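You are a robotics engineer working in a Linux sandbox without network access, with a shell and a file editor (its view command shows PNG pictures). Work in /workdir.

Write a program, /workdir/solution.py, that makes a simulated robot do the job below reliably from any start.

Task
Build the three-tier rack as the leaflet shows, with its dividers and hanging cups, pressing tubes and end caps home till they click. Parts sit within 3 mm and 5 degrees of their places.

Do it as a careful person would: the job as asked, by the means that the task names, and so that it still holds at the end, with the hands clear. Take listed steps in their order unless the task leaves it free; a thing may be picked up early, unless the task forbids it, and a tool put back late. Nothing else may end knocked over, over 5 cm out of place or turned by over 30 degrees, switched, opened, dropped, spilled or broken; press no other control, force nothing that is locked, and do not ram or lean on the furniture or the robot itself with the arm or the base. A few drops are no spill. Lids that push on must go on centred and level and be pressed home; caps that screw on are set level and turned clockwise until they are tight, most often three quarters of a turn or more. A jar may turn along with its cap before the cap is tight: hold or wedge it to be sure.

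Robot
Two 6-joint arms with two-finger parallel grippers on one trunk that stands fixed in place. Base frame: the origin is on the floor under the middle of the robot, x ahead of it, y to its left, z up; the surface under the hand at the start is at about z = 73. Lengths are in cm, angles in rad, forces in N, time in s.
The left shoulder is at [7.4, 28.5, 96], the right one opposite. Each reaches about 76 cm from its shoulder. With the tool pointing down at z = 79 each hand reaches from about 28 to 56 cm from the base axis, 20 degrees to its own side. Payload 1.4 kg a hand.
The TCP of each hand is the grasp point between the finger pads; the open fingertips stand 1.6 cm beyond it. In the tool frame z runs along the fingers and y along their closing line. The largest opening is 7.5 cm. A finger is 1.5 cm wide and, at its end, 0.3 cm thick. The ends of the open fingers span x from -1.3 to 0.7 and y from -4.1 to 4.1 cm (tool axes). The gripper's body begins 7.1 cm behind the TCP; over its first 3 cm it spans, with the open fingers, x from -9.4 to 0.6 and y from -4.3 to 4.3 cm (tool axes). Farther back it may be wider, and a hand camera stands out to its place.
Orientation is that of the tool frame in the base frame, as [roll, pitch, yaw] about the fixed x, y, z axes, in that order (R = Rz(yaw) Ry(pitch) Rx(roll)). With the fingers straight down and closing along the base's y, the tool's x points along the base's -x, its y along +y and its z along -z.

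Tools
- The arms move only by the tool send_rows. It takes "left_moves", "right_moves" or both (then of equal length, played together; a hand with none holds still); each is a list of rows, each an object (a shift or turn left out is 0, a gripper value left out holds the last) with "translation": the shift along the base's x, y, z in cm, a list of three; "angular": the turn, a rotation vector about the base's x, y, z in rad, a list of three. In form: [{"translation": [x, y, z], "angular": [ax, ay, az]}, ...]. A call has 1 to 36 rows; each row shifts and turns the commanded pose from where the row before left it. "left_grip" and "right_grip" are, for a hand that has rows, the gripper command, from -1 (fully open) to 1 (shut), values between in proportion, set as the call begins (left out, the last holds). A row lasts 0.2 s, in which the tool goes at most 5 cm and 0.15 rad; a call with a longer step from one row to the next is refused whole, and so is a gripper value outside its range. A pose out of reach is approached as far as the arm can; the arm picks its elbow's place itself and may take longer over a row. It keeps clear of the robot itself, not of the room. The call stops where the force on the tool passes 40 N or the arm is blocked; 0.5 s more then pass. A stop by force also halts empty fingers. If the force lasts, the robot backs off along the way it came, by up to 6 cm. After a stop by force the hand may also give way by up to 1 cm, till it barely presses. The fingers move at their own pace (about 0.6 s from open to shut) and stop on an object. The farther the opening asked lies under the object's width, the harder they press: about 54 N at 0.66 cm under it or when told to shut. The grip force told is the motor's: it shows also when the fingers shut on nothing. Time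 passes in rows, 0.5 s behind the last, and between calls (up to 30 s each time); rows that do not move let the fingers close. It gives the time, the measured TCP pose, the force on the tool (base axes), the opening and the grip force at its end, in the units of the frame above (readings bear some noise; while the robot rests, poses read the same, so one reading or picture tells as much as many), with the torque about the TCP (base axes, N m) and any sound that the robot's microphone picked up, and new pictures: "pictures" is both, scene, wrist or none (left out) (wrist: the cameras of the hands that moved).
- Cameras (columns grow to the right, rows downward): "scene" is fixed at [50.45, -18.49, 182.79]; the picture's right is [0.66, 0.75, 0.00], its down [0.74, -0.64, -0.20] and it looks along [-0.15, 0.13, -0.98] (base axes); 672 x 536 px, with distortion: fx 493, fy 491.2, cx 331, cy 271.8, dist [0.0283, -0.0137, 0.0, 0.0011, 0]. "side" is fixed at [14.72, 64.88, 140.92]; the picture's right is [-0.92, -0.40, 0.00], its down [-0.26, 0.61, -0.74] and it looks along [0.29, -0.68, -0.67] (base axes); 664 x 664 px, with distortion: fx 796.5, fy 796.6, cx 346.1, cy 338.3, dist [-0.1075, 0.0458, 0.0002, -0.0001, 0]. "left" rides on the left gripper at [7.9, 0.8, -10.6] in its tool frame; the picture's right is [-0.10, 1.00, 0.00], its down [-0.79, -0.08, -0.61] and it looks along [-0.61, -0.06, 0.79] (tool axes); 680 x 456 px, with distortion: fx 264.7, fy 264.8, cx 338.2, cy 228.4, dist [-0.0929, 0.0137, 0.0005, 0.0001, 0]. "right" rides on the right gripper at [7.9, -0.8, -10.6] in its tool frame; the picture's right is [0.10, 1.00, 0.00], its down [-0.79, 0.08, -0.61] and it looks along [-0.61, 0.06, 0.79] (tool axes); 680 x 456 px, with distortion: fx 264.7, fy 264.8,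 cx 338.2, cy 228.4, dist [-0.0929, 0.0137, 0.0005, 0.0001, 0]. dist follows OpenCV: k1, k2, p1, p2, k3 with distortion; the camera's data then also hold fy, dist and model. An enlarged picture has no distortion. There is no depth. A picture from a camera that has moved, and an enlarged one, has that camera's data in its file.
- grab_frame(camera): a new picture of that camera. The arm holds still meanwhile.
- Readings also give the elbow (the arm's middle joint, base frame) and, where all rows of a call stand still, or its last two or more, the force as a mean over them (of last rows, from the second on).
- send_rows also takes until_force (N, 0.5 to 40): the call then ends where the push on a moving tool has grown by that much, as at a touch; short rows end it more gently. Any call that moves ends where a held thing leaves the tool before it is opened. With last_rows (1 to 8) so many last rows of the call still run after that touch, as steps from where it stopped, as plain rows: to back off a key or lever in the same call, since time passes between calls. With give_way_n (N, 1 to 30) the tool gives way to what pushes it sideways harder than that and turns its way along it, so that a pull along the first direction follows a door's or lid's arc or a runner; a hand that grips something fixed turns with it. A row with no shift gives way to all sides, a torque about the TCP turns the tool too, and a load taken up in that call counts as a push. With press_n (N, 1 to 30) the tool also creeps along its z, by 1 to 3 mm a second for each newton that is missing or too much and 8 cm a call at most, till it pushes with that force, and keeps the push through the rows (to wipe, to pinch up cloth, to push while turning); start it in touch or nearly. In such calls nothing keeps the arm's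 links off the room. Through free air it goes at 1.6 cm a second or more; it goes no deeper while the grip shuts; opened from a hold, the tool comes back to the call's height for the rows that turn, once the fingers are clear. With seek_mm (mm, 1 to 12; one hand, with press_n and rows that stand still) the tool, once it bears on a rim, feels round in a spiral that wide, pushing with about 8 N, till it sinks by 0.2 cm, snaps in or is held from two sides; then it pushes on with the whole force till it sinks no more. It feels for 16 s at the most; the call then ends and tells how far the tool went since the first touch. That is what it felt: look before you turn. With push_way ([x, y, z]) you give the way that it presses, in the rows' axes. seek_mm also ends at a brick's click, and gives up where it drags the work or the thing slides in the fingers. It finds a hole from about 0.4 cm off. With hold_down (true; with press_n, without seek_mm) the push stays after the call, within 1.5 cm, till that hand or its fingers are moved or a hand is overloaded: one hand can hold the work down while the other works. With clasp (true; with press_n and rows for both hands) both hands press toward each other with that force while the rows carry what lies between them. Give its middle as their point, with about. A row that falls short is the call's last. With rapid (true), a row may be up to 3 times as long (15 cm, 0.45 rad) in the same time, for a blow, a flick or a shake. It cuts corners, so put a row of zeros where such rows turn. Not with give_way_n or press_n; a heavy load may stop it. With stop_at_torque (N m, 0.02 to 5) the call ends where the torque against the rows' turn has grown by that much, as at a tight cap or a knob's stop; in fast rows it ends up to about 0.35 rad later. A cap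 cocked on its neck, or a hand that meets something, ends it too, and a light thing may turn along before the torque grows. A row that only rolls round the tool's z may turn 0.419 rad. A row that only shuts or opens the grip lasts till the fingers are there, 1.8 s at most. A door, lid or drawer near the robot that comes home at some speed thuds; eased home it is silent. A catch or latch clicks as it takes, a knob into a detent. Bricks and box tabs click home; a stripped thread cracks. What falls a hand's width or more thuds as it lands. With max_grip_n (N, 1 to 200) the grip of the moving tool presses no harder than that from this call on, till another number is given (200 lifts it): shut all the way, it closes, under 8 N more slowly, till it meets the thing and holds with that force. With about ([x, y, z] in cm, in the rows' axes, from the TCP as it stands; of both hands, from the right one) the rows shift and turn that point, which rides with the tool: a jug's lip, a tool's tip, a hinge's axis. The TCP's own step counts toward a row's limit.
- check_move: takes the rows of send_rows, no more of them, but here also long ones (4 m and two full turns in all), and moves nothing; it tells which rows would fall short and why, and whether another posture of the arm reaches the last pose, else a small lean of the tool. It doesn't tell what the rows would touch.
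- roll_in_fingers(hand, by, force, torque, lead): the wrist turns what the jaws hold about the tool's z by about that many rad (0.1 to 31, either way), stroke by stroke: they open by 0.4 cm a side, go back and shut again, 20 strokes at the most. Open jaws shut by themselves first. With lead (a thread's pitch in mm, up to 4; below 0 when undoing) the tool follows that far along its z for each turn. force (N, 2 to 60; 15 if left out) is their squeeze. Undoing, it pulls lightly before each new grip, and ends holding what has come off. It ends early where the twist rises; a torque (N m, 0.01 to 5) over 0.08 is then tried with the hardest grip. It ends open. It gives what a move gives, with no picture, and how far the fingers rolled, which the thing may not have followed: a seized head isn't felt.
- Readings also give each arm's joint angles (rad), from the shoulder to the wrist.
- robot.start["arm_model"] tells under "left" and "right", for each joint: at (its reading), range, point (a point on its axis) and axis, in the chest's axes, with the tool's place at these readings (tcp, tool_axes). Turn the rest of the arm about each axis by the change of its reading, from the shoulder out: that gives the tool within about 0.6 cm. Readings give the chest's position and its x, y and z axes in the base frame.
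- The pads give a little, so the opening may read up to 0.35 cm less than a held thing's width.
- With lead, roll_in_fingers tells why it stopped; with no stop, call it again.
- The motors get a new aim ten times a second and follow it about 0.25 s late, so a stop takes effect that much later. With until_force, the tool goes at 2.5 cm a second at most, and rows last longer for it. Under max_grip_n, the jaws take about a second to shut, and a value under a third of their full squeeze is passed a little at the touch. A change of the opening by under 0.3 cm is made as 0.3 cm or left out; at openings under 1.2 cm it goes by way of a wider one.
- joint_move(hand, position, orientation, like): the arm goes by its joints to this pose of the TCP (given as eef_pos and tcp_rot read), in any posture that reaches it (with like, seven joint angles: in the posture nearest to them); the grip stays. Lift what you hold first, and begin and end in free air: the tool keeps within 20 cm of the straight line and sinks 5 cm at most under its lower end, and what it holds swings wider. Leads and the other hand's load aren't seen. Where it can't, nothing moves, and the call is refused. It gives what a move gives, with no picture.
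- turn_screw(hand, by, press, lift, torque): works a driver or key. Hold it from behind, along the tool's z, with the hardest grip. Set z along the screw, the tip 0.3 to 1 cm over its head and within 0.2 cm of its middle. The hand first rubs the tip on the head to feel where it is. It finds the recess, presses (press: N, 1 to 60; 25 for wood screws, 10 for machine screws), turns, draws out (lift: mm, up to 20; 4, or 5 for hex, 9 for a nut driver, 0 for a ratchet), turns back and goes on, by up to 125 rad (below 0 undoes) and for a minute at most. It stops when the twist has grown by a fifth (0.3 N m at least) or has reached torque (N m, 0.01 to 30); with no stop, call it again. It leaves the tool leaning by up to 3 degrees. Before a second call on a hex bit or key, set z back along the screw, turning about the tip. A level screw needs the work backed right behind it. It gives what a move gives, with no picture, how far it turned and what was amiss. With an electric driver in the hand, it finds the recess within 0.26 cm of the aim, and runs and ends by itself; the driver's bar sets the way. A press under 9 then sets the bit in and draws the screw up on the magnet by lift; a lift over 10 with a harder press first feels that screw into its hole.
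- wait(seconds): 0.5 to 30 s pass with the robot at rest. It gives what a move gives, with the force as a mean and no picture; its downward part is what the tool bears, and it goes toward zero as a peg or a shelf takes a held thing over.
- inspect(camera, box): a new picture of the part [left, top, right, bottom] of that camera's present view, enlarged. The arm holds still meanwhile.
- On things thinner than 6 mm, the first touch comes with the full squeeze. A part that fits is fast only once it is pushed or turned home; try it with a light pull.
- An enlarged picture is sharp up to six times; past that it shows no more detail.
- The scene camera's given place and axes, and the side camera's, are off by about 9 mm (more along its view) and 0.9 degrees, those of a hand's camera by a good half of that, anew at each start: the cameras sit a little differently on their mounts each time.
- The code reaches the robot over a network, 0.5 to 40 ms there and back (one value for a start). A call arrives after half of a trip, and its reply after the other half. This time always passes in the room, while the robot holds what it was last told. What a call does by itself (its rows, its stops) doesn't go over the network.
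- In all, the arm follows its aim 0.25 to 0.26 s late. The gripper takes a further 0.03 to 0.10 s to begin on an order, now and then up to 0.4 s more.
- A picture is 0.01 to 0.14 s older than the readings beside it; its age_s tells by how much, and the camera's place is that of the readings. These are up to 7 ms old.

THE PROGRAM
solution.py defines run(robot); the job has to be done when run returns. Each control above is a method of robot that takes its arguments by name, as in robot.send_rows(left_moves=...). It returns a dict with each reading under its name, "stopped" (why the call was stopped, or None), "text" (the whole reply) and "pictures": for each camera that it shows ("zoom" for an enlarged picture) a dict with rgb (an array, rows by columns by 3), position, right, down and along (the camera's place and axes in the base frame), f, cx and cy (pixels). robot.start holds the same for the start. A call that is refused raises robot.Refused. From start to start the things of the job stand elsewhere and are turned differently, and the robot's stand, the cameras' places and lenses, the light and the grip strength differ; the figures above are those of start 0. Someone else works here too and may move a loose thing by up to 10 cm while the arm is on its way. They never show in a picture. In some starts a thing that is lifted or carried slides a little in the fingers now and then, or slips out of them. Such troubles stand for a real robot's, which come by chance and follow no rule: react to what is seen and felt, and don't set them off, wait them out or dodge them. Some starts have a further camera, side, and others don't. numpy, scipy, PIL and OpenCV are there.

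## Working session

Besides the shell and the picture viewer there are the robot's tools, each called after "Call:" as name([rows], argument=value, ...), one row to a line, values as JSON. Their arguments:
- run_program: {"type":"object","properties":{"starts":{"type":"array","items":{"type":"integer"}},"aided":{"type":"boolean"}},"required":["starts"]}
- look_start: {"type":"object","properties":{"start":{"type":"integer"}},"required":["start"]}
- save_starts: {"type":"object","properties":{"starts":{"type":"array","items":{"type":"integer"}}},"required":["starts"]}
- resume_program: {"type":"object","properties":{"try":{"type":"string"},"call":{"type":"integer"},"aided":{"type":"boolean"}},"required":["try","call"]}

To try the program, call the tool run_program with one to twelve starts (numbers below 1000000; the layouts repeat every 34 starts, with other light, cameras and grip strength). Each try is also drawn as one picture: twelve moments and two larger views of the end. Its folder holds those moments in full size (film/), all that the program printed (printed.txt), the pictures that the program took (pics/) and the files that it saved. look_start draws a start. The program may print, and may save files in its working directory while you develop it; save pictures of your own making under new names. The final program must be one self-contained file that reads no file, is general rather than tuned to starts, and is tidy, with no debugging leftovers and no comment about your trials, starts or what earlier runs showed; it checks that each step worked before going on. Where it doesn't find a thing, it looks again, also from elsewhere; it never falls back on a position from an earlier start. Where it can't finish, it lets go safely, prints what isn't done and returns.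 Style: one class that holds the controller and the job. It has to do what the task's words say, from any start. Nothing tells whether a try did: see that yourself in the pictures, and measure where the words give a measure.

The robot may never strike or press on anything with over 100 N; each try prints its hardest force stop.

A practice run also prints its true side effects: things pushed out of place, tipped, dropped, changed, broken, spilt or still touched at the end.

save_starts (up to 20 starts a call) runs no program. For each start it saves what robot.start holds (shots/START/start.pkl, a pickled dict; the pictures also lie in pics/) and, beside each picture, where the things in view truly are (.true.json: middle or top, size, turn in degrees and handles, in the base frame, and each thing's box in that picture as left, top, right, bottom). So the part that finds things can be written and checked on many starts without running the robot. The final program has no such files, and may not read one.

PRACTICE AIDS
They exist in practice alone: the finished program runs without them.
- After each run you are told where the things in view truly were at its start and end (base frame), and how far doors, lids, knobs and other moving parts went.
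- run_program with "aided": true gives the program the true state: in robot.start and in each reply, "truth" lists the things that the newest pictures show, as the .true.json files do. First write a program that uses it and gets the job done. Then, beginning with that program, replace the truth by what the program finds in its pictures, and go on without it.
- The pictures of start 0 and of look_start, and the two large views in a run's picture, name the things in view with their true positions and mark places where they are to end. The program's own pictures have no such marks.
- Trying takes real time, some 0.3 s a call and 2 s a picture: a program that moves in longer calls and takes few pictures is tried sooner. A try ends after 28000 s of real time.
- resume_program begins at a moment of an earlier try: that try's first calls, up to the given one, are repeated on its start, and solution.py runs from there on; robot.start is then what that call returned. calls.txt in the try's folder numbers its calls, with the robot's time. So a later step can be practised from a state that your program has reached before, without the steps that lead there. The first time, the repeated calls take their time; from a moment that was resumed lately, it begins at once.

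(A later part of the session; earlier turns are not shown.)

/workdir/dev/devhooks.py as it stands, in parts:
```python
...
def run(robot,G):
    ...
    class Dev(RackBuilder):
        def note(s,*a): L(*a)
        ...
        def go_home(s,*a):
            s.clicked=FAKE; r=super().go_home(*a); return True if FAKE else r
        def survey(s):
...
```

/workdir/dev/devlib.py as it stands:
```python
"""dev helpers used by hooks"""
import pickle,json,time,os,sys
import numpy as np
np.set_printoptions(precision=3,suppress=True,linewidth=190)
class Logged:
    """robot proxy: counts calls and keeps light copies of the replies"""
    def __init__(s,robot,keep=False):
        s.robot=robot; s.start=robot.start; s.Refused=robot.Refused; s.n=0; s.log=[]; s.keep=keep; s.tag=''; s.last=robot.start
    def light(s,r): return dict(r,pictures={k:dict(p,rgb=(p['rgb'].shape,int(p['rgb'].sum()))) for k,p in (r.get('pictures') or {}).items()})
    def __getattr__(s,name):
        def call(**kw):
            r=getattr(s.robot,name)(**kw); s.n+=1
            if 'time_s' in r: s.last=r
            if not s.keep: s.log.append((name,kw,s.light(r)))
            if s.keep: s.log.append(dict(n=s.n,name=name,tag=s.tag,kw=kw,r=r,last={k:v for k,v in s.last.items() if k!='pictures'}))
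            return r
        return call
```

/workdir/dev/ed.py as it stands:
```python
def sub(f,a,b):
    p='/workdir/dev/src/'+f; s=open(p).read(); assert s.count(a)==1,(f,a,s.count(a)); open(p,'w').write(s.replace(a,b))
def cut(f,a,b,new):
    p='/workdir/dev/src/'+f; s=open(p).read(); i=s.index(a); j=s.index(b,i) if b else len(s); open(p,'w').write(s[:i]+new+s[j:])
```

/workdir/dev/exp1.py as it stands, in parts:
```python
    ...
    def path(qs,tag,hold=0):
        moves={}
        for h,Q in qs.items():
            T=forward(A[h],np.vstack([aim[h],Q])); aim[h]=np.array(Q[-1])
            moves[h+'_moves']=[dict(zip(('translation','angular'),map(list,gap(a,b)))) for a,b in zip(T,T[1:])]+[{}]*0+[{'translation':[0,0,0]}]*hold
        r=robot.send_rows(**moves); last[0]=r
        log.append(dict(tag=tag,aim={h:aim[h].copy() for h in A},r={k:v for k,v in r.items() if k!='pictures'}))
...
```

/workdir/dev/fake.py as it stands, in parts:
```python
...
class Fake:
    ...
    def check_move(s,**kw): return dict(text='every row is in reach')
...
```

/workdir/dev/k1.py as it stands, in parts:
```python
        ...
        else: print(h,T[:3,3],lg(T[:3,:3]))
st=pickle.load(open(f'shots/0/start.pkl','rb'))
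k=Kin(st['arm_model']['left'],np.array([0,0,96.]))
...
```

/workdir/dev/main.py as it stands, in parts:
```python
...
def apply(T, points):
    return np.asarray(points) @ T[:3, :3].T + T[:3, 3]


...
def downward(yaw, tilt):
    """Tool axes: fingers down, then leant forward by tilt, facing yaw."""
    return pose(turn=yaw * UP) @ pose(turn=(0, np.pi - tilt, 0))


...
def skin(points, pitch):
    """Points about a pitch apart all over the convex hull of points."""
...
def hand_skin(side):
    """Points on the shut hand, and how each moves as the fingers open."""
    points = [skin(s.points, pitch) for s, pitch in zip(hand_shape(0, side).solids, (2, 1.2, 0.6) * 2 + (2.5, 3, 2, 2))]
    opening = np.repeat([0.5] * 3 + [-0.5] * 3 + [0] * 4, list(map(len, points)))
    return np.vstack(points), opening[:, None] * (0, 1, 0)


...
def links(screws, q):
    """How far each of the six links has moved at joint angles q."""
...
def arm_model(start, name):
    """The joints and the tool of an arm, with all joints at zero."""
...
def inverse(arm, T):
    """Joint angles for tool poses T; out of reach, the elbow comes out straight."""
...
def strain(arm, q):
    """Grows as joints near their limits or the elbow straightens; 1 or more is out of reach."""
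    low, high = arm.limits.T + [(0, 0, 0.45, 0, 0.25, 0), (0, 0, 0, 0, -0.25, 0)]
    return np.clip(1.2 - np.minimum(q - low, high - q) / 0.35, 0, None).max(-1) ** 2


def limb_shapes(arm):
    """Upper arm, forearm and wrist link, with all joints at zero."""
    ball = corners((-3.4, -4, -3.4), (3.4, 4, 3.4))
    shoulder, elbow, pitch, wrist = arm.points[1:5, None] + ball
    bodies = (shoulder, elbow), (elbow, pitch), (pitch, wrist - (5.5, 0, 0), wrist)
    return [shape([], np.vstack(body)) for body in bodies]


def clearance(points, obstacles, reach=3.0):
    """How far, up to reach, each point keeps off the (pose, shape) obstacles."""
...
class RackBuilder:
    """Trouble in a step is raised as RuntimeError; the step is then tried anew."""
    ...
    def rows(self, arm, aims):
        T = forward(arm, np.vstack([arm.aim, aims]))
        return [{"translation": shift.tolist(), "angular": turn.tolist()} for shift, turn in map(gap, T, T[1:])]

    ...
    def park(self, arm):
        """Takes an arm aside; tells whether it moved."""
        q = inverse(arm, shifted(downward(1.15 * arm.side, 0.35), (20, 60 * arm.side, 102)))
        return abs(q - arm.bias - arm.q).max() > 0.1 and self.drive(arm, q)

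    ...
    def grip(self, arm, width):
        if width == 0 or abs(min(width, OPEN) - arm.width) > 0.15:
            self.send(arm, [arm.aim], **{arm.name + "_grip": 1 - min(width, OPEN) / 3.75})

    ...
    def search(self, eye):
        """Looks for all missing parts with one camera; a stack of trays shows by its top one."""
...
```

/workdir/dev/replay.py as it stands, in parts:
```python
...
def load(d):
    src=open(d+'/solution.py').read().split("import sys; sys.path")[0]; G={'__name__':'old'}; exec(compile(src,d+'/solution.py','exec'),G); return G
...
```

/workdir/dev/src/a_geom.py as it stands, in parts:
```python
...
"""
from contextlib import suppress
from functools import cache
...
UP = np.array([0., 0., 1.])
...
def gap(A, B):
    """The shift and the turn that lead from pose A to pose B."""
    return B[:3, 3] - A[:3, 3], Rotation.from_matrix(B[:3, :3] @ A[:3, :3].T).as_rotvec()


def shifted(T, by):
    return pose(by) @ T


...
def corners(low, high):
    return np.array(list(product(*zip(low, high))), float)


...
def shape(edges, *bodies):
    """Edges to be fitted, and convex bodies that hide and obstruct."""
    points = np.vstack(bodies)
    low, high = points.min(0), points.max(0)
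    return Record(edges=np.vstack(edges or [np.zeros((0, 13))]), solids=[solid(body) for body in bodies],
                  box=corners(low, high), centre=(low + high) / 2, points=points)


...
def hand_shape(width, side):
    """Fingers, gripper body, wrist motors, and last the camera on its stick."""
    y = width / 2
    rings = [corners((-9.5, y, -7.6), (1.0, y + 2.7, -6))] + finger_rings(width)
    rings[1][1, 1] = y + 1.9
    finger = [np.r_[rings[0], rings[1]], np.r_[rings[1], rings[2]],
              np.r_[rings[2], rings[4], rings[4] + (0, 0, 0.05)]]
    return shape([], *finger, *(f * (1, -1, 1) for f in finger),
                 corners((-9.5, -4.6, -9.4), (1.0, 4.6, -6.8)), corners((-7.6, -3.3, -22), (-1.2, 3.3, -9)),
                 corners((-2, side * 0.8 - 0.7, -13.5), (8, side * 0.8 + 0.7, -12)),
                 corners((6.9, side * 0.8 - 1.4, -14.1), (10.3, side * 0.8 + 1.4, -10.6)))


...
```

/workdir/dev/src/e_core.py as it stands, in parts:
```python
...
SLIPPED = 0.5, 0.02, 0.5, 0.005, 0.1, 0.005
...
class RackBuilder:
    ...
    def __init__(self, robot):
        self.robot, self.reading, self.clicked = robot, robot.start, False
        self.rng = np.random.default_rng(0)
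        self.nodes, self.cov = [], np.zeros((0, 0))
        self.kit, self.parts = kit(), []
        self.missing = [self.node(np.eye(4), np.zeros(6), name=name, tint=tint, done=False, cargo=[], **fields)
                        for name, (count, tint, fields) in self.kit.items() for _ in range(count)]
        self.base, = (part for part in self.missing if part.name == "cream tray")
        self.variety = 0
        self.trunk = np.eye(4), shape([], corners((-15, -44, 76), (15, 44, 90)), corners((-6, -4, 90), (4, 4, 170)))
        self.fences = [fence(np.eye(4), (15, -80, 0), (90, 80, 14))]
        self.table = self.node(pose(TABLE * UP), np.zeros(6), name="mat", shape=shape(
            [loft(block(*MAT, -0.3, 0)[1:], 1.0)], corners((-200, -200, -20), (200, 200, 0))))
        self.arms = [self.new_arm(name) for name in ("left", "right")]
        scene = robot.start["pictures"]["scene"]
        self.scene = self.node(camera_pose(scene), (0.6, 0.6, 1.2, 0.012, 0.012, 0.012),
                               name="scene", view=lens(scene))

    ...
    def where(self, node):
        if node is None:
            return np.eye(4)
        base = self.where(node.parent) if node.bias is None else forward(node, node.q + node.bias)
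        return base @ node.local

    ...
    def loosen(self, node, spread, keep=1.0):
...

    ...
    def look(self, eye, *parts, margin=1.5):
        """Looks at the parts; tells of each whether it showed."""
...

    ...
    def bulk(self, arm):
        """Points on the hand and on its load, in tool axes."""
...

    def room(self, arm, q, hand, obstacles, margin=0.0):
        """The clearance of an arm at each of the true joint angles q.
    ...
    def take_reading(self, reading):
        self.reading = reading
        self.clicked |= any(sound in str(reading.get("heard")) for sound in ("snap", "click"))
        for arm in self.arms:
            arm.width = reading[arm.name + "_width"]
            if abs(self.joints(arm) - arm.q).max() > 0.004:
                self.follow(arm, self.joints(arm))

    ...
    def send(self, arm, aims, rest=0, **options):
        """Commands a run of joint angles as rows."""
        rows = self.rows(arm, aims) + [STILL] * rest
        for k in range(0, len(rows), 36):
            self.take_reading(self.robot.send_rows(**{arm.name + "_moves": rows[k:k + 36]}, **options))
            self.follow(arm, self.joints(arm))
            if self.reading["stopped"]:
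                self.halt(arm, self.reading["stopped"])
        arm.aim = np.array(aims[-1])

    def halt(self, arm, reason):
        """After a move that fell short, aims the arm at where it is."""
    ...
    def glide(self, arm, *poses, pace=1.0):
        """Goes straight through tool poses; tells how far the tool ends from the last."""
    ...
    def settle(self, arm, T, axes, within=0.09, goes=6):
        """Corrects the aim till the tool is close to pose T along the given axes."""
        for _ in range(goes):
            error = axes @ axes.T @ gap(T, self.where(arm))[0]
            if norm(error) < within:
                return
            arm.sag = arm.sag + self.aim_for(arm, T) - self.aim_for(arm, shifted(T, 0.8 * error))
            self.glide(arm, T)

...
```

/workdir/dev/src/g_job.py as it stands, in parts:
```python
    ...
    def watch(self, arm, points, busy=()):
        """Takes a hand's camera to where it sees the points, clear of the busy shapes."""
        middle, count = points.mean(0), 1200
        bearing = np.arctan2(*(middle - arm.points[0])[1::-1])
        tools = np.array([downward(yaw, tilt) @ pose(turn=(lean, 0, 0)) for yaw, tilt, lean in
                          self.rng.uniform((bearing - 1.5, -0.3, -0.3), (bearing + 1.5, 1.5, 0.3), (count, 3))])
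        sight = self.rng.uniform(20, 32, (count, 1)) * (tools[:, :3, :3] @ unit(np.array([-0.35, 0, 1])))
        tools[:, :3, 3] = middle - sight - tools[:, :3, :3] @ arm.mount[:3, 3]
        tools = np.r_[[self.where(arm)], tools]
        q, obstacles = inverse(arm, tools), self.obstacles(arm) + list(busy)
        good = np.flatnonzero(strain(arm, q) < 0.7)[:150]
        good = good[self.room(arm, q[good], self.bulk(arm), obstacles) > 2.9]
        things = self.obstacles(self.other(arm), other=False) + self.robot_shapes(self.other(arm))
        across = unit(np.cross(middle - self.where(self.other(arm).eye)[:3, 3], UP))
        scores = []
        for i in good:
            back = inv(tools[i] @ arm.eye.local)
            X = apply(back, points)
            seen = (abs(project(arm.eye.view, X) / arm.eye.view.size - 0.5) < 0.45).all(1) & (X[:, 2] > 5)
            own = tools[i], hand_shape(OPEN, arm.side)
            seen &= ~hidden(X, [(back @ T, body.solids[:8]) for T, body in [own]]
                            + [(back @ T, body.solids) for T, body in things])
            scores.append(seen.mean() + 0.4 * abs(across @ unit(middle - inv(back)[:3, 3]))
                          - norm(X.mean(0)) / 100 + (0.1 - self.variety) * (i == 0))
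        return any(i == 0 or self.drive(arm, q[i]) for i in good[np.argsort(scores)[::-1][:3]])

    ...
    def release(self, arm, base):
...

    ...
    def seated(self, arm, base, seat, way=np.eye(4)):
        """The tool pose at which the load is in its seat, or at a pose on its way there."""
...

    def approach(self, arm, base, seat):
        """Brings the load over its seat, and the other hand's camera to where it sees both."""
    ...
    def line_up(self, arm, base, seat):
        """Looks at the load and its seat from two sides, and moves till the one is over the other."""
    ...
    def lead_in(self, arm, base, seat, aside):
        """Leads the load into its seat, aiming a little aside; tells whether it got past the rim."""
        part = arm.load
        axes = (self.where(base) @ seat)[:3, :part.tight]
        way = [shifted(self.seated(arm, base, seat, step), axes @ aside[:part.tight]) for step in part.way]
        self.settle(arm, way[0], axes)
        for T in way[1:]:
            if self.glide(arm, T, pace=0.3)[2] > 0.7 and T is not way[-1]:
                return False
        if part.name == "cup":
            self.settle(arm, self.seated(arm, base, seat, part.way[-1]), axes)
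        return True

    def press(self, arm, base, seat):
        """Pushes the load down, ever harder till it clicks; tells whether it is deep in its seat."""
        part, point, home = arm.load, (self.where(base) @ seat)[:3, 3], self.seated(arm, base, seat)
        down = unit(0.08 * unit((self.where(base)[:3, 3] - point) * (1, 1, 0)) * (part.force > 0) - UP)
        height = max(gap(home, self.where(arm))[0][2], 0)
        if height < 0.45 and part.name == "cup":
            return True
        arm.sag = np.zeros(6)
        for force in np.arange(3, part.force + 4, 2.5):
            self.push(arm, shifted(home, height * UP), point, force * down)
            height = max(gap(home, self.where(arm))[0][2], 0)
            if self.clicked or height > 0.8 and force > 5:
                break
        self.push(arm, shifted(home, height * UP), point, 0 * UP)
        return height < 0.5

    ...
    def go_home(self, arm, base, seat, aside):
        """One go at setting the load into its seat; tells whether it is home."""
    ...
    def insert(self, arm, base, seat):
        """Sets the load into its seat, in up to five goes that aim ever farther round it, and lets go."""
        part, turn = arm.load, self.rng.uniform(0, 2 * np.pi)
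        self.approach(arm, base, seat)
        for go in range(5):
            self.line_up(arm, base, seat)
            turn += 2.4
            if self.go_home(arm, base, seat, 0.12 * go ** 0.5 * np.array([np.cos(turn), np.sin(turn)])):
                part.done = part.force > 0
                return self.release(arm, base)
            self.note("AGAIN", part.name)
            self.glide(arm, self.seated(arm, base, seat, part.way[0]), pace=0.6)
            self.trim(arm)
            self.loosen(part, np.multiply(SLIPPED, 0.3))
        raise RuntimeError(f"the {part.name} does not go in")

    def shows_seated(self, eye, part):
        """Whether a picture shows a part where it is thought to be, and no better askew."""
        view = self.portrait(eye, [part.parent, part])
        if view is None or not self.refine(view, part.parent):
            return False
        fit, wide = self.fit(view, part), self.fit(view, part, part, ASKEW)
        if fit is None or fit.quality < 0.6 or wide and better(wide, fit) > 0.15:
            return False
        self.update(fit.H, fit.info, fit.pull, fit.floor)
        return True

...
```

```bash
cd /workdir && cat > /tmp/e1.py <<'E'
import sys; sys.path.insert(0,'/workdir/dev')
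from ed import *
sub('e_core.py','''        self.clicked |= any(sound in str(reading.get("heard")) for sound in ("snap", "click"))
''','''        for sound in re.findall("snap|click|pop", str(reading.get("heard"))):
            self.clicked = sound != "pop"
''')
sub('a_geom.py','from contextlib import suppress','import re\nfrom contextlib import suppress')
sub('e_core.py','''            if self.reading["stopped"]:
                self.halt(arm, self.reading["stopped"])''','''            if self.reading["stopped"] or "out of reach" in self.reading["text"]:
                self.halt(arm, self.reading["stopped"] or "out of reach")''')
sub('e_core.py','''shape([], corners((-15, -44, 76), (15, 44, 90)), corners((-6, -4, 90), (4, 4, 170)))''','''shape([], corners((-15, -44, 76), (15, 44, 90)), corners((0, -44, 76), (16.3, 44, 87)),
                                      corners((-6, -4, 90), (4, 4, 170)))''')
sub('e_core.py','''        """Corrects the aim till the tool is close to pose T along the given axes."""
        for _ in range(goes):
            error = axes @ axes.T @ gap(T, self.where(arm))[0]
''','''        """Corrects the aim till the tool, or its load, is close to where pose T has it along the given axes."""
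        held = arm.load.local if arm.load else np.eye(4)
        for _ in range(goes):
            error = axes @ axes.T @ gap(T @ held, self.where(arm) @ held)[0]
''')
sub('g_job.py','''middle, count = points.mean(0), 1200''','''middle, count = points.mean(0), 1500''')
sub('g_job.py','''self.rng.uniform(20, 32, (count, 1)) *''','''self.rng.triangular(20, 20, 48, (count, 1)) *''')
sub('g_job.py','''< 0.7)[:150]
        good = good[self.room(arm, q[good], self.bulk(arm), obstacles) > 2.9]''','''< 0.7)[:600]
        good = good[self.room(arm, q[good], self.bulk(arm), obstacles) > 2.9][:100]''')
sub('g_job.py','''        if part.name == "cup":
            self.settle(arm, self.seated(arm, base, seat, part.way[-1]), axes)
''','''        for _ in range(2 * (part.name == "cup")):
            for each in self.arms:
                self.look(each.eye, base, part)
            self.settle(arm, self.seated(arm, base, seat, part.way[-1]), axes, 0.07)
''')
sub('g_job.py','''point, 0 * UP)''','''point, 2 * self.clicked * down)''')
cut('g_job.py','''        """Sets the load into its seat, in up to five''','''    def shows_seated''','''        """Sets the load into its seat and lets go; each further go aims farther round it, and against the drift."""
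        part, turn, drift = arm.load, self.rng.uniform(0, 2 * np.pi), np.zeros(2)
        self.approach(arm, base, seat)
        for go in range(5):
            self.line_up(arm, base, seat)
            aside = 0.1 * go ** 0.5 * np.array([np.cos(turn + 2.4 * go), np.sin(turn + 2.4 * go)])
            if self.go_home(arm, base, seat, aside - drift):
                part.done = part.force > 0
                self.release(arm, base)
                if part.done and not self.clicked:
                    part.done = False
                    raise RuntimeError(f"the {part.name} has come loose")
                return
            drift += 0.7 * np.clip((inv(self.where(base) @ seat) @ self.where(part))[:2, 3] - aside, -0.3, 0.3)
            self.note("AGAIN", part.name, drift)
            self.glide(arm, shifted(self.seated(arm, base, seat, part.way[0]), 0.8 * UP), pace=0.6)
            self.loosen(part, np.multiply(SLIPPED, 0.3))
        raise RuntimeError(f"the {part.name} does not go in")

''')
E
python3 /tmp/e1.py && bash dev/build.sh && cat dev/dry.sh && (time timeout 560 bash dev/dry.sh 30 5) 2>&1 | tail -12
```

```text
#!/bin/bash
# dry.sh N.. : kinematic dry runs, two at a time
cd /workdir; printf '%s\n' "$@" | xargs -P2 -I{} sh -c 'echo {} $(python3 dev/fake.py {} | sed "s/Not in place.*//; s/cpu.*//") picks $(grep -c PICK /tmp/fake_start{}/log.txt) trouble $(grep -c TROUBLE /tmp/fake_start{}/log.txt)' | sort -n | tr '\n' ';'
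5 Stopped, as the white tube has come loose. picks 12 trouble 7;30 Stopped, as the white tube has come loose. picks 12 trouble 7;
real	0m13.940s
user	0m26.451s
sys	0m0.391s
```

```bash
cd /workdir && sed -i 's/s.clicked=FAKE; r=super().go_home(\*a); return True if FAKE else r/r=super().go_home(*a); s.clicked|=FAKE; return True if FAKE else r/' dev/devhooks.py && (time timeout 570 bash dev/dry.sh 30 5 0 2 3 4 6 7 9 10 11 14) 2>&1 | tail -12
```

```text
0 Stopped, as no grasp takes the cup to its place. picks 22 trouble 7;2 picks 24 trouble 0;3 picks 24 trouble 0;4 picks 23 trouble 0;5 picks 23 trouble 0;6 picks 26 trouble 0;7 picks 24 trouble 0;9 picks 23 trouble 0;10 picks 24 trouble 0;11 picks 24 trouble 0;14 picks 23 trouble 0;30 picks 23 trouble 0;
real	2m46.138s
user	5m20.467s
sys	0m2.680s
```

```bash
cd /workdir && grep -E "PICK cup|INSERT cup|TROUBLE|PICK cream" /tmp/fake_start0/log.txt | cut -c1-190; python3 - <<'E'
import json
for t in json.load(open('/workdir/shots/0/pics/000_scene.true.json'))['things']:
    if 'cup' in t['name'] or 'tray' in t['name'] or 'rack' in t['name']: print(t['name'],t['centre'],t['yaw'])
E
```

```text
   4    11 PICK cup left [23.777 -1.201 77.395] z [ 0.03  -0.171 -0.985] strain 0.0 cost 0.851 w 5.0 to [48.317  7.583 73.6    0.    -0.    -1.422]
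  17    34 PICK cream tray right [ 46.217 -17.708  76.595] z [ 0.116  0.129 -0.985] strain 0.0 cost 0.179 w 0.25 to [34.    -2.    73.6   -0.    -0.    -1.571]
 662  1060 PICK cup left [46.648  8.09  77.86 ] z [ 0.074 -0.494 -0.866] strain 0.0 cost 1.021 w 0.25 to [26.8   -6.    97.28  -0.    -0.    -1.571]
 669  1070 INSERT cup left [ 25.225  -5.249 101.538] z [-0.    -0.5   -0.866] strain 0.0
 683  1101 TROUBLE no grasp takes the cup to its place
 683  1101 TROUBLE no grasp takes the cup to its place
 683  1101 TROUBLE no grasp takes the cup to its place
 683  1101 TROUBLE no grasp takes the cup to its place
 689  1116 TROUBLE no grasp takes the cup to its place
 691  1116 TROUBLE no grasp takes the cup to its place
 693  1116 TROUBLE no grasp takes the cup to its place
cream rack tray [40.4, -12.4, 75.4] -42.0
green rack tray [24.6, 18.8, 75.4] 71.0
pink rack tray [27.0, -38.8, 75.4] 88.0
yellow tray divider [40.5, 29.9, 76.2] -90.0
yellow tray divider [40.5, 25.3, 76.2] -90.0
yellow tray divider [40.5, 20.7, 76.2] -90.0
yellow tray divider [40.5, 16.1, 76.2] -90.0
purple hanging cup [23.9, -1.9, 76.0] -170.0
purple hanging cup [18.7, -14.0, 76.0] -1.0
```

```bash
cd /workdir && cat dev/main.py > solution.py && cat >> solution.py <<'E'

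def run(robot):
    import pickle
    b=RackBuilder(robot); rng=np.random.default_rng(1); out=[]
    old=[(np.eye(4), shape([], corners((-15, -44, 76), (15, 44, 90)), corners((-6, -4, 90), (4, 4, 170))))]
    for a in b.arms[::-1]: b.park(a)
    for width in (7.0,2.25):
      for arm in b.arms:
        b.grip(arm,width); n=0
        while n<70:
            T=shifted(downward(rng.uniform(-3.1,3.1),rng.uniform(-.5,.9)),(30,arm.side*rng.uniform(-8,45),rng.uniform(75,78)))
            P=np.array([shifted(T,(-d,0,0)) for d in np.arange(0,22,.25)]); q=inverse(arm,P)
            r=b.room(arm,q,b.bulk(arm),old); k=np.argmax(r<-1.5)
            if k<16 or strain(arm,q[:k]).max()>1.1 or abs(np.diff(q[:k],axis=0)).max()>.2: continue
            n+=1
            q0=inverse(arm,shifted(T,(5,0,15))); aims=np.r_[np.linspace(arm.aim,q0,8)[1:],q[:1],q[k:k+1]]
            try: t=robot.check_move(**{arm.name+'_moves':b.rows(arm,aims)})['text']
            except robot.Refused as e: t='REF '+str(e)
            out.append((arm.name,width,P[0],P[k],t))
    pickle.dump((out,robot.start['arm_model']),open('deck.pkl','wb'))
    for o in out[:4]: print(o[-1][:400])
E
```

```text
(no output)
```

Call:
run_program(starts=[0])

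```text
start 0: the program ran to its end; ended at 30 s after 288 calls; force stops 0; side effects: none; picture: runs/022_start0/film.png
truly, at the start (base frame, cm): cream rack tray middle [40.4, -12.4, 75.4], turned -42.0 degrees; green rack tray middle [24.6, 18.8, 75.4], turned 71.0 degrees; pink rack tray middle [27.0, -38.8, 75.4], turned 88.0 degrees; yellow tray divider middle [40.5, 29.9, 76.2], turned -90.0 degrees; yellow tray divider middle [40.5, 25.3, 76.2], turned -90.0 degrees; yellow tray divider middle [40.5, 20.7, 76.2], turned -90.0 degrees; yellow tray divider middle [40.5, 16.1, 76.2], turned -90.0 degrees; purple hanging cup middle [23.9, -1.9, 76.0], turned -170.0 degrees; purple hanging cup middle [18.7, -14.0, 76.0], turned -1.0 degrees; long white tube middle [51.0, 29.9, 80.2], turned -90.0 degrees; long white tube middle [51.0, 25.3, 80.2], turned -90.0 degrees; long white tube middle [51.0, 20.7, 80.2], turned -90.0 degrees; long white tube middle [51.0, 16.1, 80.2], turned -90.0 degrees; short blue tube middle [51.0, -28.1, 79.0], turned -90.0 degrees; short blue tube middle [51.0, -32.7, 79.0], turned -90.0 degrees; short blue tube middle [51.0, -37.3, 79.0], turned -90.0 degrees
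truly, at the end (base frame, cm): cream rack tray middle [40.4, -12.4, 75.4], turned -42.0 degrees; green rack tray middle [24.6, 18.8, 75.4], turned 71.0 degrees; pink rack tray middle [27.0, -38.8, 75.4], turned 88.0 degrees; yellow tray divider middle [40.5, 29.9, 76.2], turned -90.0 degrees; yellow tray divider middle [40.5, 25.3, 76.2], turned -90.0 degrees; yellow tray divider middle [40.5, 20.7, 76.2], turned -90.0 degrees; yellow tray divider middle [40.5, 16.1, 76.2], turned -90.0 degrees; purple hanging cup middle [23.9, -1.9, 76.0], turned -170.0 degrees; purple hanging cup middle [18.7, -14.0, 76.0], turned -1.0 degrees; long white tube middle [51.0, 29.9, 80.2], turned -90.0 degrees; long white tube middle [51.0, 25.3, 80.2], turned -90.0 degrees; long white tube middle [51.0, 20.7, 80.2], turned -90.0 degrees; long white tube middle [51.0, 16.1, 80.2], turned -90.0 degrees; short blue tube middle [51.0, -28.1, 79.0], turned -90.0 degrees; short blue tube middle [51.0, -32.7, 79.0], turned -90.0 degrees; short blue tube middle [51.0, -37.3, 79.0], turned -90.0 degrees
left hand would fall short: row 9 (row 9: the arm would meet the robot's body; short by 2.8 cm and 0.0 rad; no clear posture reaches the last pose from here; it does with the tool turned by [-0.209, 0.471, -0.052] rad about the base axes)
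left hand would fall short: row 7, 9 (row 7: joint 4 at its end (1 is at the shoulder); short by 2.2 cm and 0.087 rad; no clear posture reaches the last pose from here)
left hand would fall short: row 9 (row 9: the arm would meet the robot's body; short by 2.1 cm and 0.0 rad; no clear posture reaches the last pose from here; it does with the tool turned by [-0.209, 0.367, -0.297] rad about the base axes)
left hand would fall short: row 9 (row 9: the arm would meet the robot's body; short by 2.8 cm and 0.0 rad; no clear posture reaches the last pose from here; it does with the tool turned by [0.332, 0.401, -0.035] rad about the base axes)
```

```bash
cd /workdir && cat > dev/u12.py <<'E'
import sys,pickle,re; sys.path.insert(0,'/workdir/dev')
from main import *
np.set_printoptions(precision=1,suppress=True,linewidth=190)
out,_=pickle.load(open('runs/022_start0/deck.pkl','rb')); start=pickle.load(open('shots/0/start.pkl','rb'))
A={n:arm_model(start,n) for n in ('left','right')}
old=[(np.eye(4), shape([], corners((-15, -44, 76), (15, 44, 90))))]
rows=[]; other=0
for name,w,P0,Pk,t in out:
    m=re.search(r"short: row 9 \(row 9: the arm would meet the robot's body; short by ([\d.]+) cm",t)
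    if not m:
        other+=1
        if 'short' not in t: print('free',name,w,Pk[:3,3],Pk[:3,2])
        continue
    T=shifted(Pk,(float(m[1]),0,0)); arm=A[name]; q=inverse(arm,T)
    pts,op=hand_skin(arm.side); H=pts+op*w; X=apply(T,H); c=clearance(X,old,6); i=c.argmin()
    L=[apply(M,skin(l.points,2)) for M,l in zip(links(arm.screws,q)[2:4],limb_shapes(arm)[1:])]; cl=[clearance(l,old,6).min() for l in L]
    rows.append((c[i],*X[i],*H[i],w,*cl,arm.side))
rows=np.array(rows); rows=rows[np.argsort(rows[:,0])]; print(len(rows),other)
for r in rows[::3]: print(r)
import matplotlib; matplotlib.use('Agg'); import matplotlib.pyplot as p
f,a=p.subplots(1,2,figsize=(14,5)); a[0].scatter(rows[:,2],rows[:,1],c=rows[:,3]); a[1].scatter(rows[:,1],rows[:,3],c=rows[:,6]); p.savefig('/tmp/g.png')
E
python3 dev/u12.py
```

```text
free left 7.0 [20.8 28.6 75.5] [-0.  0. -1.]
free left 7.0 [21.8 38.  76.9] [ 0.1  0.1 -1. ]
free left 7.0 [21.8 27.2 76.4] [ 0.1 -0.1 -1. ]
free left 7.0 [23.5 -2.2 75.6] [ 0. -0. -1.]
free left 7.0 [16.8 43.1 76.2] [-0.3 -0.  -1. ]
free left 7.0 [21.8 12.2 76.5] [ 0.  0. -1.]
free left 7.0 [24.2 34.  76.8] [ 0.  0. -1.]
free left 7.0 [23.   1.2 76.5] [-0.1 -0.  -1. ]
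free left 7.0 [17.5  6.6 76.3] [-0.3 -0.1 -1. ]
free left 7.0 [25.  23.7 76.5] [ 0.1  0.  -1. ]
free right 7.0 [ 23.8 -37.9  77.7] [ 0.  0. -1.]
free right 7.0 [ 19.5 -35.5  76. ] [-0.2  0.  -1. ]
free right 7.0 [ 24.8 -22.8  77.4] [ 0.1  0.  -1. ]
free right 7.0 [23.   1.8 76.6] [ 0.  0. -1.]
free right 7.0 [ 23.5 -33.7  75.2] [-0.  0. -1.]
free right 7.0 [ 21.  -35.   75.4] [-0. -0. -1.]
free left 2.25 [22.2 44.1 76.2] [-0.1 -0.  -1. ]
free left 2.25 [22.8 35.8 77.9] [ 0. -0. -1.]
free left 2.25 [21.5 -1.6 75.1] [-0.1 -0.1 -1. ]
free left 2.25 [24.  31.8 75.4] [ 0.  0. -1.]
free left 2.25 [21.2 33.8 76.8] [ 0.   0.1 -1. ]
free left 2.25 [16.  21.5 75.9] [-0.4  0.1 -0.9]
free left 2.25 [22.2  9.  76.4] [-0.1  0.  -1. ]
free left 2.25 [21.2 -3.2 75.2] [-0.2 -0.1 -1. ]
free left 2.25 [20.8 30.9 75. ] [-0.3 -0.  -1. ]
free left 2.25 [20.5 17.7 77.9] [ 0. -0. -1.]
free left 2.25 [21.2 23.7 76.1] [-0. -0. -1.]
free left 2.25 [24.8 -7.5 76.6] [ 0.1  0.1 -1. ]
free right 2.25 [ 20.2 -34.5  75.1] [-0.2 -0.1 -1. ]
free right 2.25 [ 17.5 -13.2  76.4] [-0.3  0.1 -1. ]
free right 2.25 [ 24.  -22.3  76.9] [ 0. -0. -1.]
free right 2.25 [ 21.8 -28.6  75.4] [-0.1 -0.  -1. ]
free right 2.25 [23.5  4.9 76.7] [ 0.  0. -1.]
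free right 2.25 [ 21.8 -16.   75.5] [-0.2  0.  -1. ]
free right 2.25 [ 22.8 -37.8  77.1] [ 0. -0. -1.]
free right 2.25 [ 23.5 -19.4  77.7] [ 0.1  0.1 -1. ]
free right 2.25 [ 21.8 -18.5  75.9] [-0.1 -0.1 -1. ]
free right 2.25 [ 21.5 -42.1  75.3] [-0.2  0.1 -1. ]
free right 2.25 [19.2 -8.7 76.6] [-0.1 -0.1 -1. ]
free right 2.25 [23.2  4.3 75.1] [-0.  0. -1.]
free right 2.25 [ 20.  -38.8  75.7] [-0.1 -0.1 -1. ]
212 68
[ -1.4  12.   42.6  88.6  -1.2  -3.3 -15.5   7.    5.1  -0.9   1. ]
[ -1.1  11.5  11.5  88.9   6.9  -0.6 -10.6   7.    6.    2.8   1. ]
[ -1.   14.    3.9  88.6  10.3   2.2 -10.6   2.2   6.    2.3   1. ]
[ -0.9  12.5 -24.2  89.1   8.9   0.6 -10.6   7.    6.    6.   -1. ]
[ -0.9  12.7 -26.2  89.1   6.9  -2.2 -10.6   7.    6.    5.5  -1. ]
[ -0.8  14.2 -24.8  88.8  10.3  -2.2 -14.1   7.    6.    6.   -1. ]
[ -0.7  12.6  -9.9  89.3   6.9  -2.2 -10.6   7.    6.    4.2  -1. ]
[ -0.6  14.4  15.9  89.    8.9   2.2 -10.6   2.2   6.    4.9   1. ]
[ -0.5  13.5 -18.9  89.5   6.9   0.6 -10.6   2.2   6.    3.7  -1. ]
[ -0.3  13.3   9.9  89.7   8.9   2.2 -10.6   7.    6.    5.1   1. ]
[ -0.3  14.7  24.8  88.1  10.3   2.2 -14.1   2.2   6.    6.    1. ]
[ -0.1  14.9 -39.4  88.   10.3   0.6 -14.1   2.2   6.    6.   -1. ]
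[ -0.1  14.9 -13.6  89.3  10.3  -2.2 -10.6   7.    6.    6.   -1. ]
[  0.   14.7 -44.   88.8  -9.5  -4.6  -6.8   2.2   6.    3.8  -1. ]
[  0.1  15.1 -35.5  89.   10.3   0.6 -14.1   2.2   6.    6.   -1. ]
[  0.1  15.1   2.5  88.4  10.3  -2.2 -14.1   2.2   6.    5.1  -1. ]
[  0.1  15.1  -1.6  89.8   6.9   2.2 -10.6   2.2   6.    3.7   1. ]
[  0.2  14.   44.2  82.5  10.3  -0.6 -10.6   2.2   6.    5.9   1. ]
[  0.2  15.2  43.8  80.1  10.3  -0.6 -14.1   2.2   5.    2.9   1. ]
[  0.3  15.3   7.3  87.8  10.3  -0.6 -14.1   7.    6.    5.6   1. ]
[  0.3  15.3   9.9  82.2  10.3  -0.6 -14.1   2.2   4.    2.8   1. ]
[  0.4  15.4 -43.8  83.6  -9.5  -6.2  -7.6   7.    6.    3.5  -1. ]
[  0.4  15.4 -30.6  83.8   1.    4.6  -9.4   2.2   6.    1.2  -1. ]
[  0.4  15.4 -42.8  85.8  -3.7  -4.6  -8.5   2.2   6.    1.1  -1. ]
[ 0.4 15.4 -8.9 84.7 -9.5 -4.6 -9.4  2.2  5.9  1.5  1. ]
[ 0.5 15.5  3.4 81.1 -9.5 -4.6 -9.4  2.2  3.1  0.2  1. ]
[  0.5  15.5 -19.7  86.5   1.    4.6  -9.4   2.2   6.    1.1  -1. ]
[ 0.5 15.5  8.4 83.3  1.  -4.6 -6.8  2.2  6.   1.6  1. ]
[  0.5  15.3  44.4  78.7  10.3  -0.6 -10.6   2.2   5.1   1.8   1. ]
[ 0.5 15.5 10.7 88.3 -9.5 -4.6 -6.8  2.2  6.   5.4  1. ]
[  0.5  15.5  15.3  84.9  10.3  -0.6 -14.1   2.2   6.    3.5   1. ]
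[  0.6  15.6 -12.   86.   -9.5   4.6  -6.8   2.2   6.    2.5  -1. ]
[  0.6  15.6 -14.4  82.7  -9.5   4.6  -9.4   2.2   4.6   0.9  -1. ]
[ 0.6 15.6  3.3 87.5 -9.5 -4.6 -6.8  2.2  6.   5.1  1. ]
[  0.7  15.7 -41.1  84.6   1.    6.2  -7.6   7.    6.    2.2  -1. ]
[ 0.7 15.7  2.5 81.6 -9.5 -4.6 -9.4  2.2  3.6  0.4  1. ]
[ 0.7 15.7  1.2 86.6 -9.5 -4.6 -6.8  2.2  4.7  0.8  1. ]
[  0.7  15.7  36.2  87.   10.3   2.2 -14.1   2.2   6.    6.    1. ]
[  0.7  15.6 -44.3  79.9  -8.5  -6.2  -6.    7.    6.    2.9  -1. ]
[  0.7  15.7 -43.3  82.4  -9.5  -6.2  -7.6   7.    6.    3.4  -1. ]
[  0.7  15.7   4.3  85.9  10.3  -2.2 -14.1   2.2   6.    4.4  -1. ]
[ 0.8 15.8  3.5 88.  -9.5 -6.2 -6.   7.   6.   4.5  1. ]
[ 0.9 15.9 12.5 83.5 -9.5 -4.6 -6.8  2.2  6.   2.5  1. ]
[  0.9  15.9 -16.7  88.2  -9.5   6.2  -6.    7.    6.    6.   -1. ]
[  0.9  15.9  29.3  89.   10.3  -0.6 -10.6   7.    6.    6.    1. ]
[ 0.9 15.9 21.5 83.5  1.   4.6 -6.8  2.2  5.6  3.1  1. ]
[ 1.  16.  33.3 84.7  1.   4.6 -9.4  2.2  6.   1.8  1. ]
[ 1.  16.  -3.4 82.7  1.   6.2 -7.6  7.   4.6  1.8 -1. ]
[ 1.  16.   2.1 82.4  1.  -6.2 -7.6  7.   4.4  1.9  1. ]
[ 1.  16.   0.5 83.8 -9.5  4.6 -6.8  2.2  6.   3.6 -1. ]
[ 1.1 16.1 31.9 83.5  1.   6.2 -7.6  7.   6.   4.   1. ]
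[  1.1  16.1 -38.   81.6   1.   -6.2  -7.6   7.    5.5   2.9  -1. ]
[ 1.1 16.1 29.5 82.7  1.   6.2 -6.   7.   6.   4.2  1. ]
[  1.1  16.1 -16.4  83.4   1.   -6.2  -6.    7.    5.9   3.4  -1. ]
[ 1.1 16.1  1.2 83.5 -9.5  6.2 -7.6  7.   6.   3.6 -1. ]
[  1.2  16.2 -24.7  83.    1.    6.2  -6.    7.    6.    4.3  -1. ]
[ 1.2 16.2  5.5 84.2 -9.5 -6.2 -7.6  7.   6.   3.1  1. ]
[ 1.2 16.2  0.2 85.2 -9.5  6.2 -6.   7.   6.   4.3 -1. ]
[ 1.2 16.2  6.  85.2 -9.5 -6.2 -6.   7.   6.   6.   1. ]
[ 1.2 16.2  7.7 86.2 -9.5 -6.2 -6.   7.   6.   6.   1. ]
[ 1.3 16.3 36.  83.5  1.   6.2 -6.   7.   6.   2.2  1. ]
[ 1.3 16.3 -7.5 83.4 -9.5  6.2 -7.6  7.   6.   2.4 -1. ]
[ 1.3 16.3 -1.  84.8 -9.5 -6.2 -6.   7.   6.   5.6  1. ]
[ 1.3 16.3 13.2 83.8 -9.5 -6.2 -7.6  7.   6.   3.4  1. ]
[ 1.3 16.3 20.5 83.8 -9.5 -6.2 -6.   7.   6.   6.   1. ]
[ 1.3 16.3 -9.  84.3 -9.5  6.2 -6.   7.   6.   3.9 -1. ]
[ 1.3 16.3  7.  81.4  1.  -6.2 -6.   7.   5.9  2.7  1. ]
[  1.3  16.3 -28.6  85.1   1.    6.2  -7.6   7.    6.    4.5  -1. ]
[ 1.3 16.3 15.9 82.9  1.  -6.2 -6.   7.   5.9  2.   1. ]
[ 1.4 16.4 -3.3 86.1 -9.5  6.2 -6.   7.   6.   6.  -1. ]
[ 1.4 16.4  0.2 85.7 -9.5 -6.2 -6.   7.   6.   5.5  1. ]Traceback (most recent call last):
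  File "/workdir/dev/u12.py", line 20, in <module>
    import matplotlib; matplotlib.use('Agg'); import matplotlib.pyplot as p
    ^^^^^^^^^^^^^^^^^
ModuleNotFoundError: No module named 'matplotlib'
```

```bash
cd /workdir && cat > /tmp/e2.py <<'E'
import sys; sys.path.insert(0,'/workdir/dev')
from ed import *
sub('e_core.py','''shape([], corners((-15, -44, 76), (15, 44, 90)), corners((0, -44, 76), (16.3, 44, 87)),
                                      corners((-6, -4, 90), (4, 4, 170)))''','''shape([], corners((-15, -44, 76), (15.1, 44, 90)), corners((-6, -4, 90), (4, 4, 170)))''')
sub('a_geom.py','(1.0, y + 2.7, -6)','(1.0, y + 3.4, -6)')
E
python3 /tmp/e2.py && bash dev/build.sh && (time timeout 570 bash dev/dry.sh 0 30 15 16 17 18 19 22 23 26 28 29 32 1 8 12 13 20 21 24 25 27 31 33) 2>&1 | tail -12
```

```text
0 picks 24 trouble 0;1 picks 24 trouble 0;8 picks 24 trouble 0;12 picks 24 trouble 0;13 picks 23 trouble 0;15 picks 23 trouble 0;16 picks 24 trouble 0;17 picks 24 trouble 0;18 picks 24 trouble 0;19 picks 23 trouble 0;20 picks 24 trouble 0;21 picks 23 trouble 0;22 picks 24 trouble 0;23 picks 24 trouble 0;24 picks 25 trouble 0;25 picks 23 trouble 0;26 picks 24 trouble 0;27 picks 23 trouble 0;28 picks 24 trouble 0;29 picks 25 trouble 0;30 picks 23 trouble 0;31 picks 23 trouble 0;32 picks 24 trouble 0;33 picks 24 trouble 0;
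real	5m52.129s
user	11m21.070s
sys	0m6.432s
```

```bash
cd /workdir && cp -r dev/src bak/src_023
```

```text
(no output)
```

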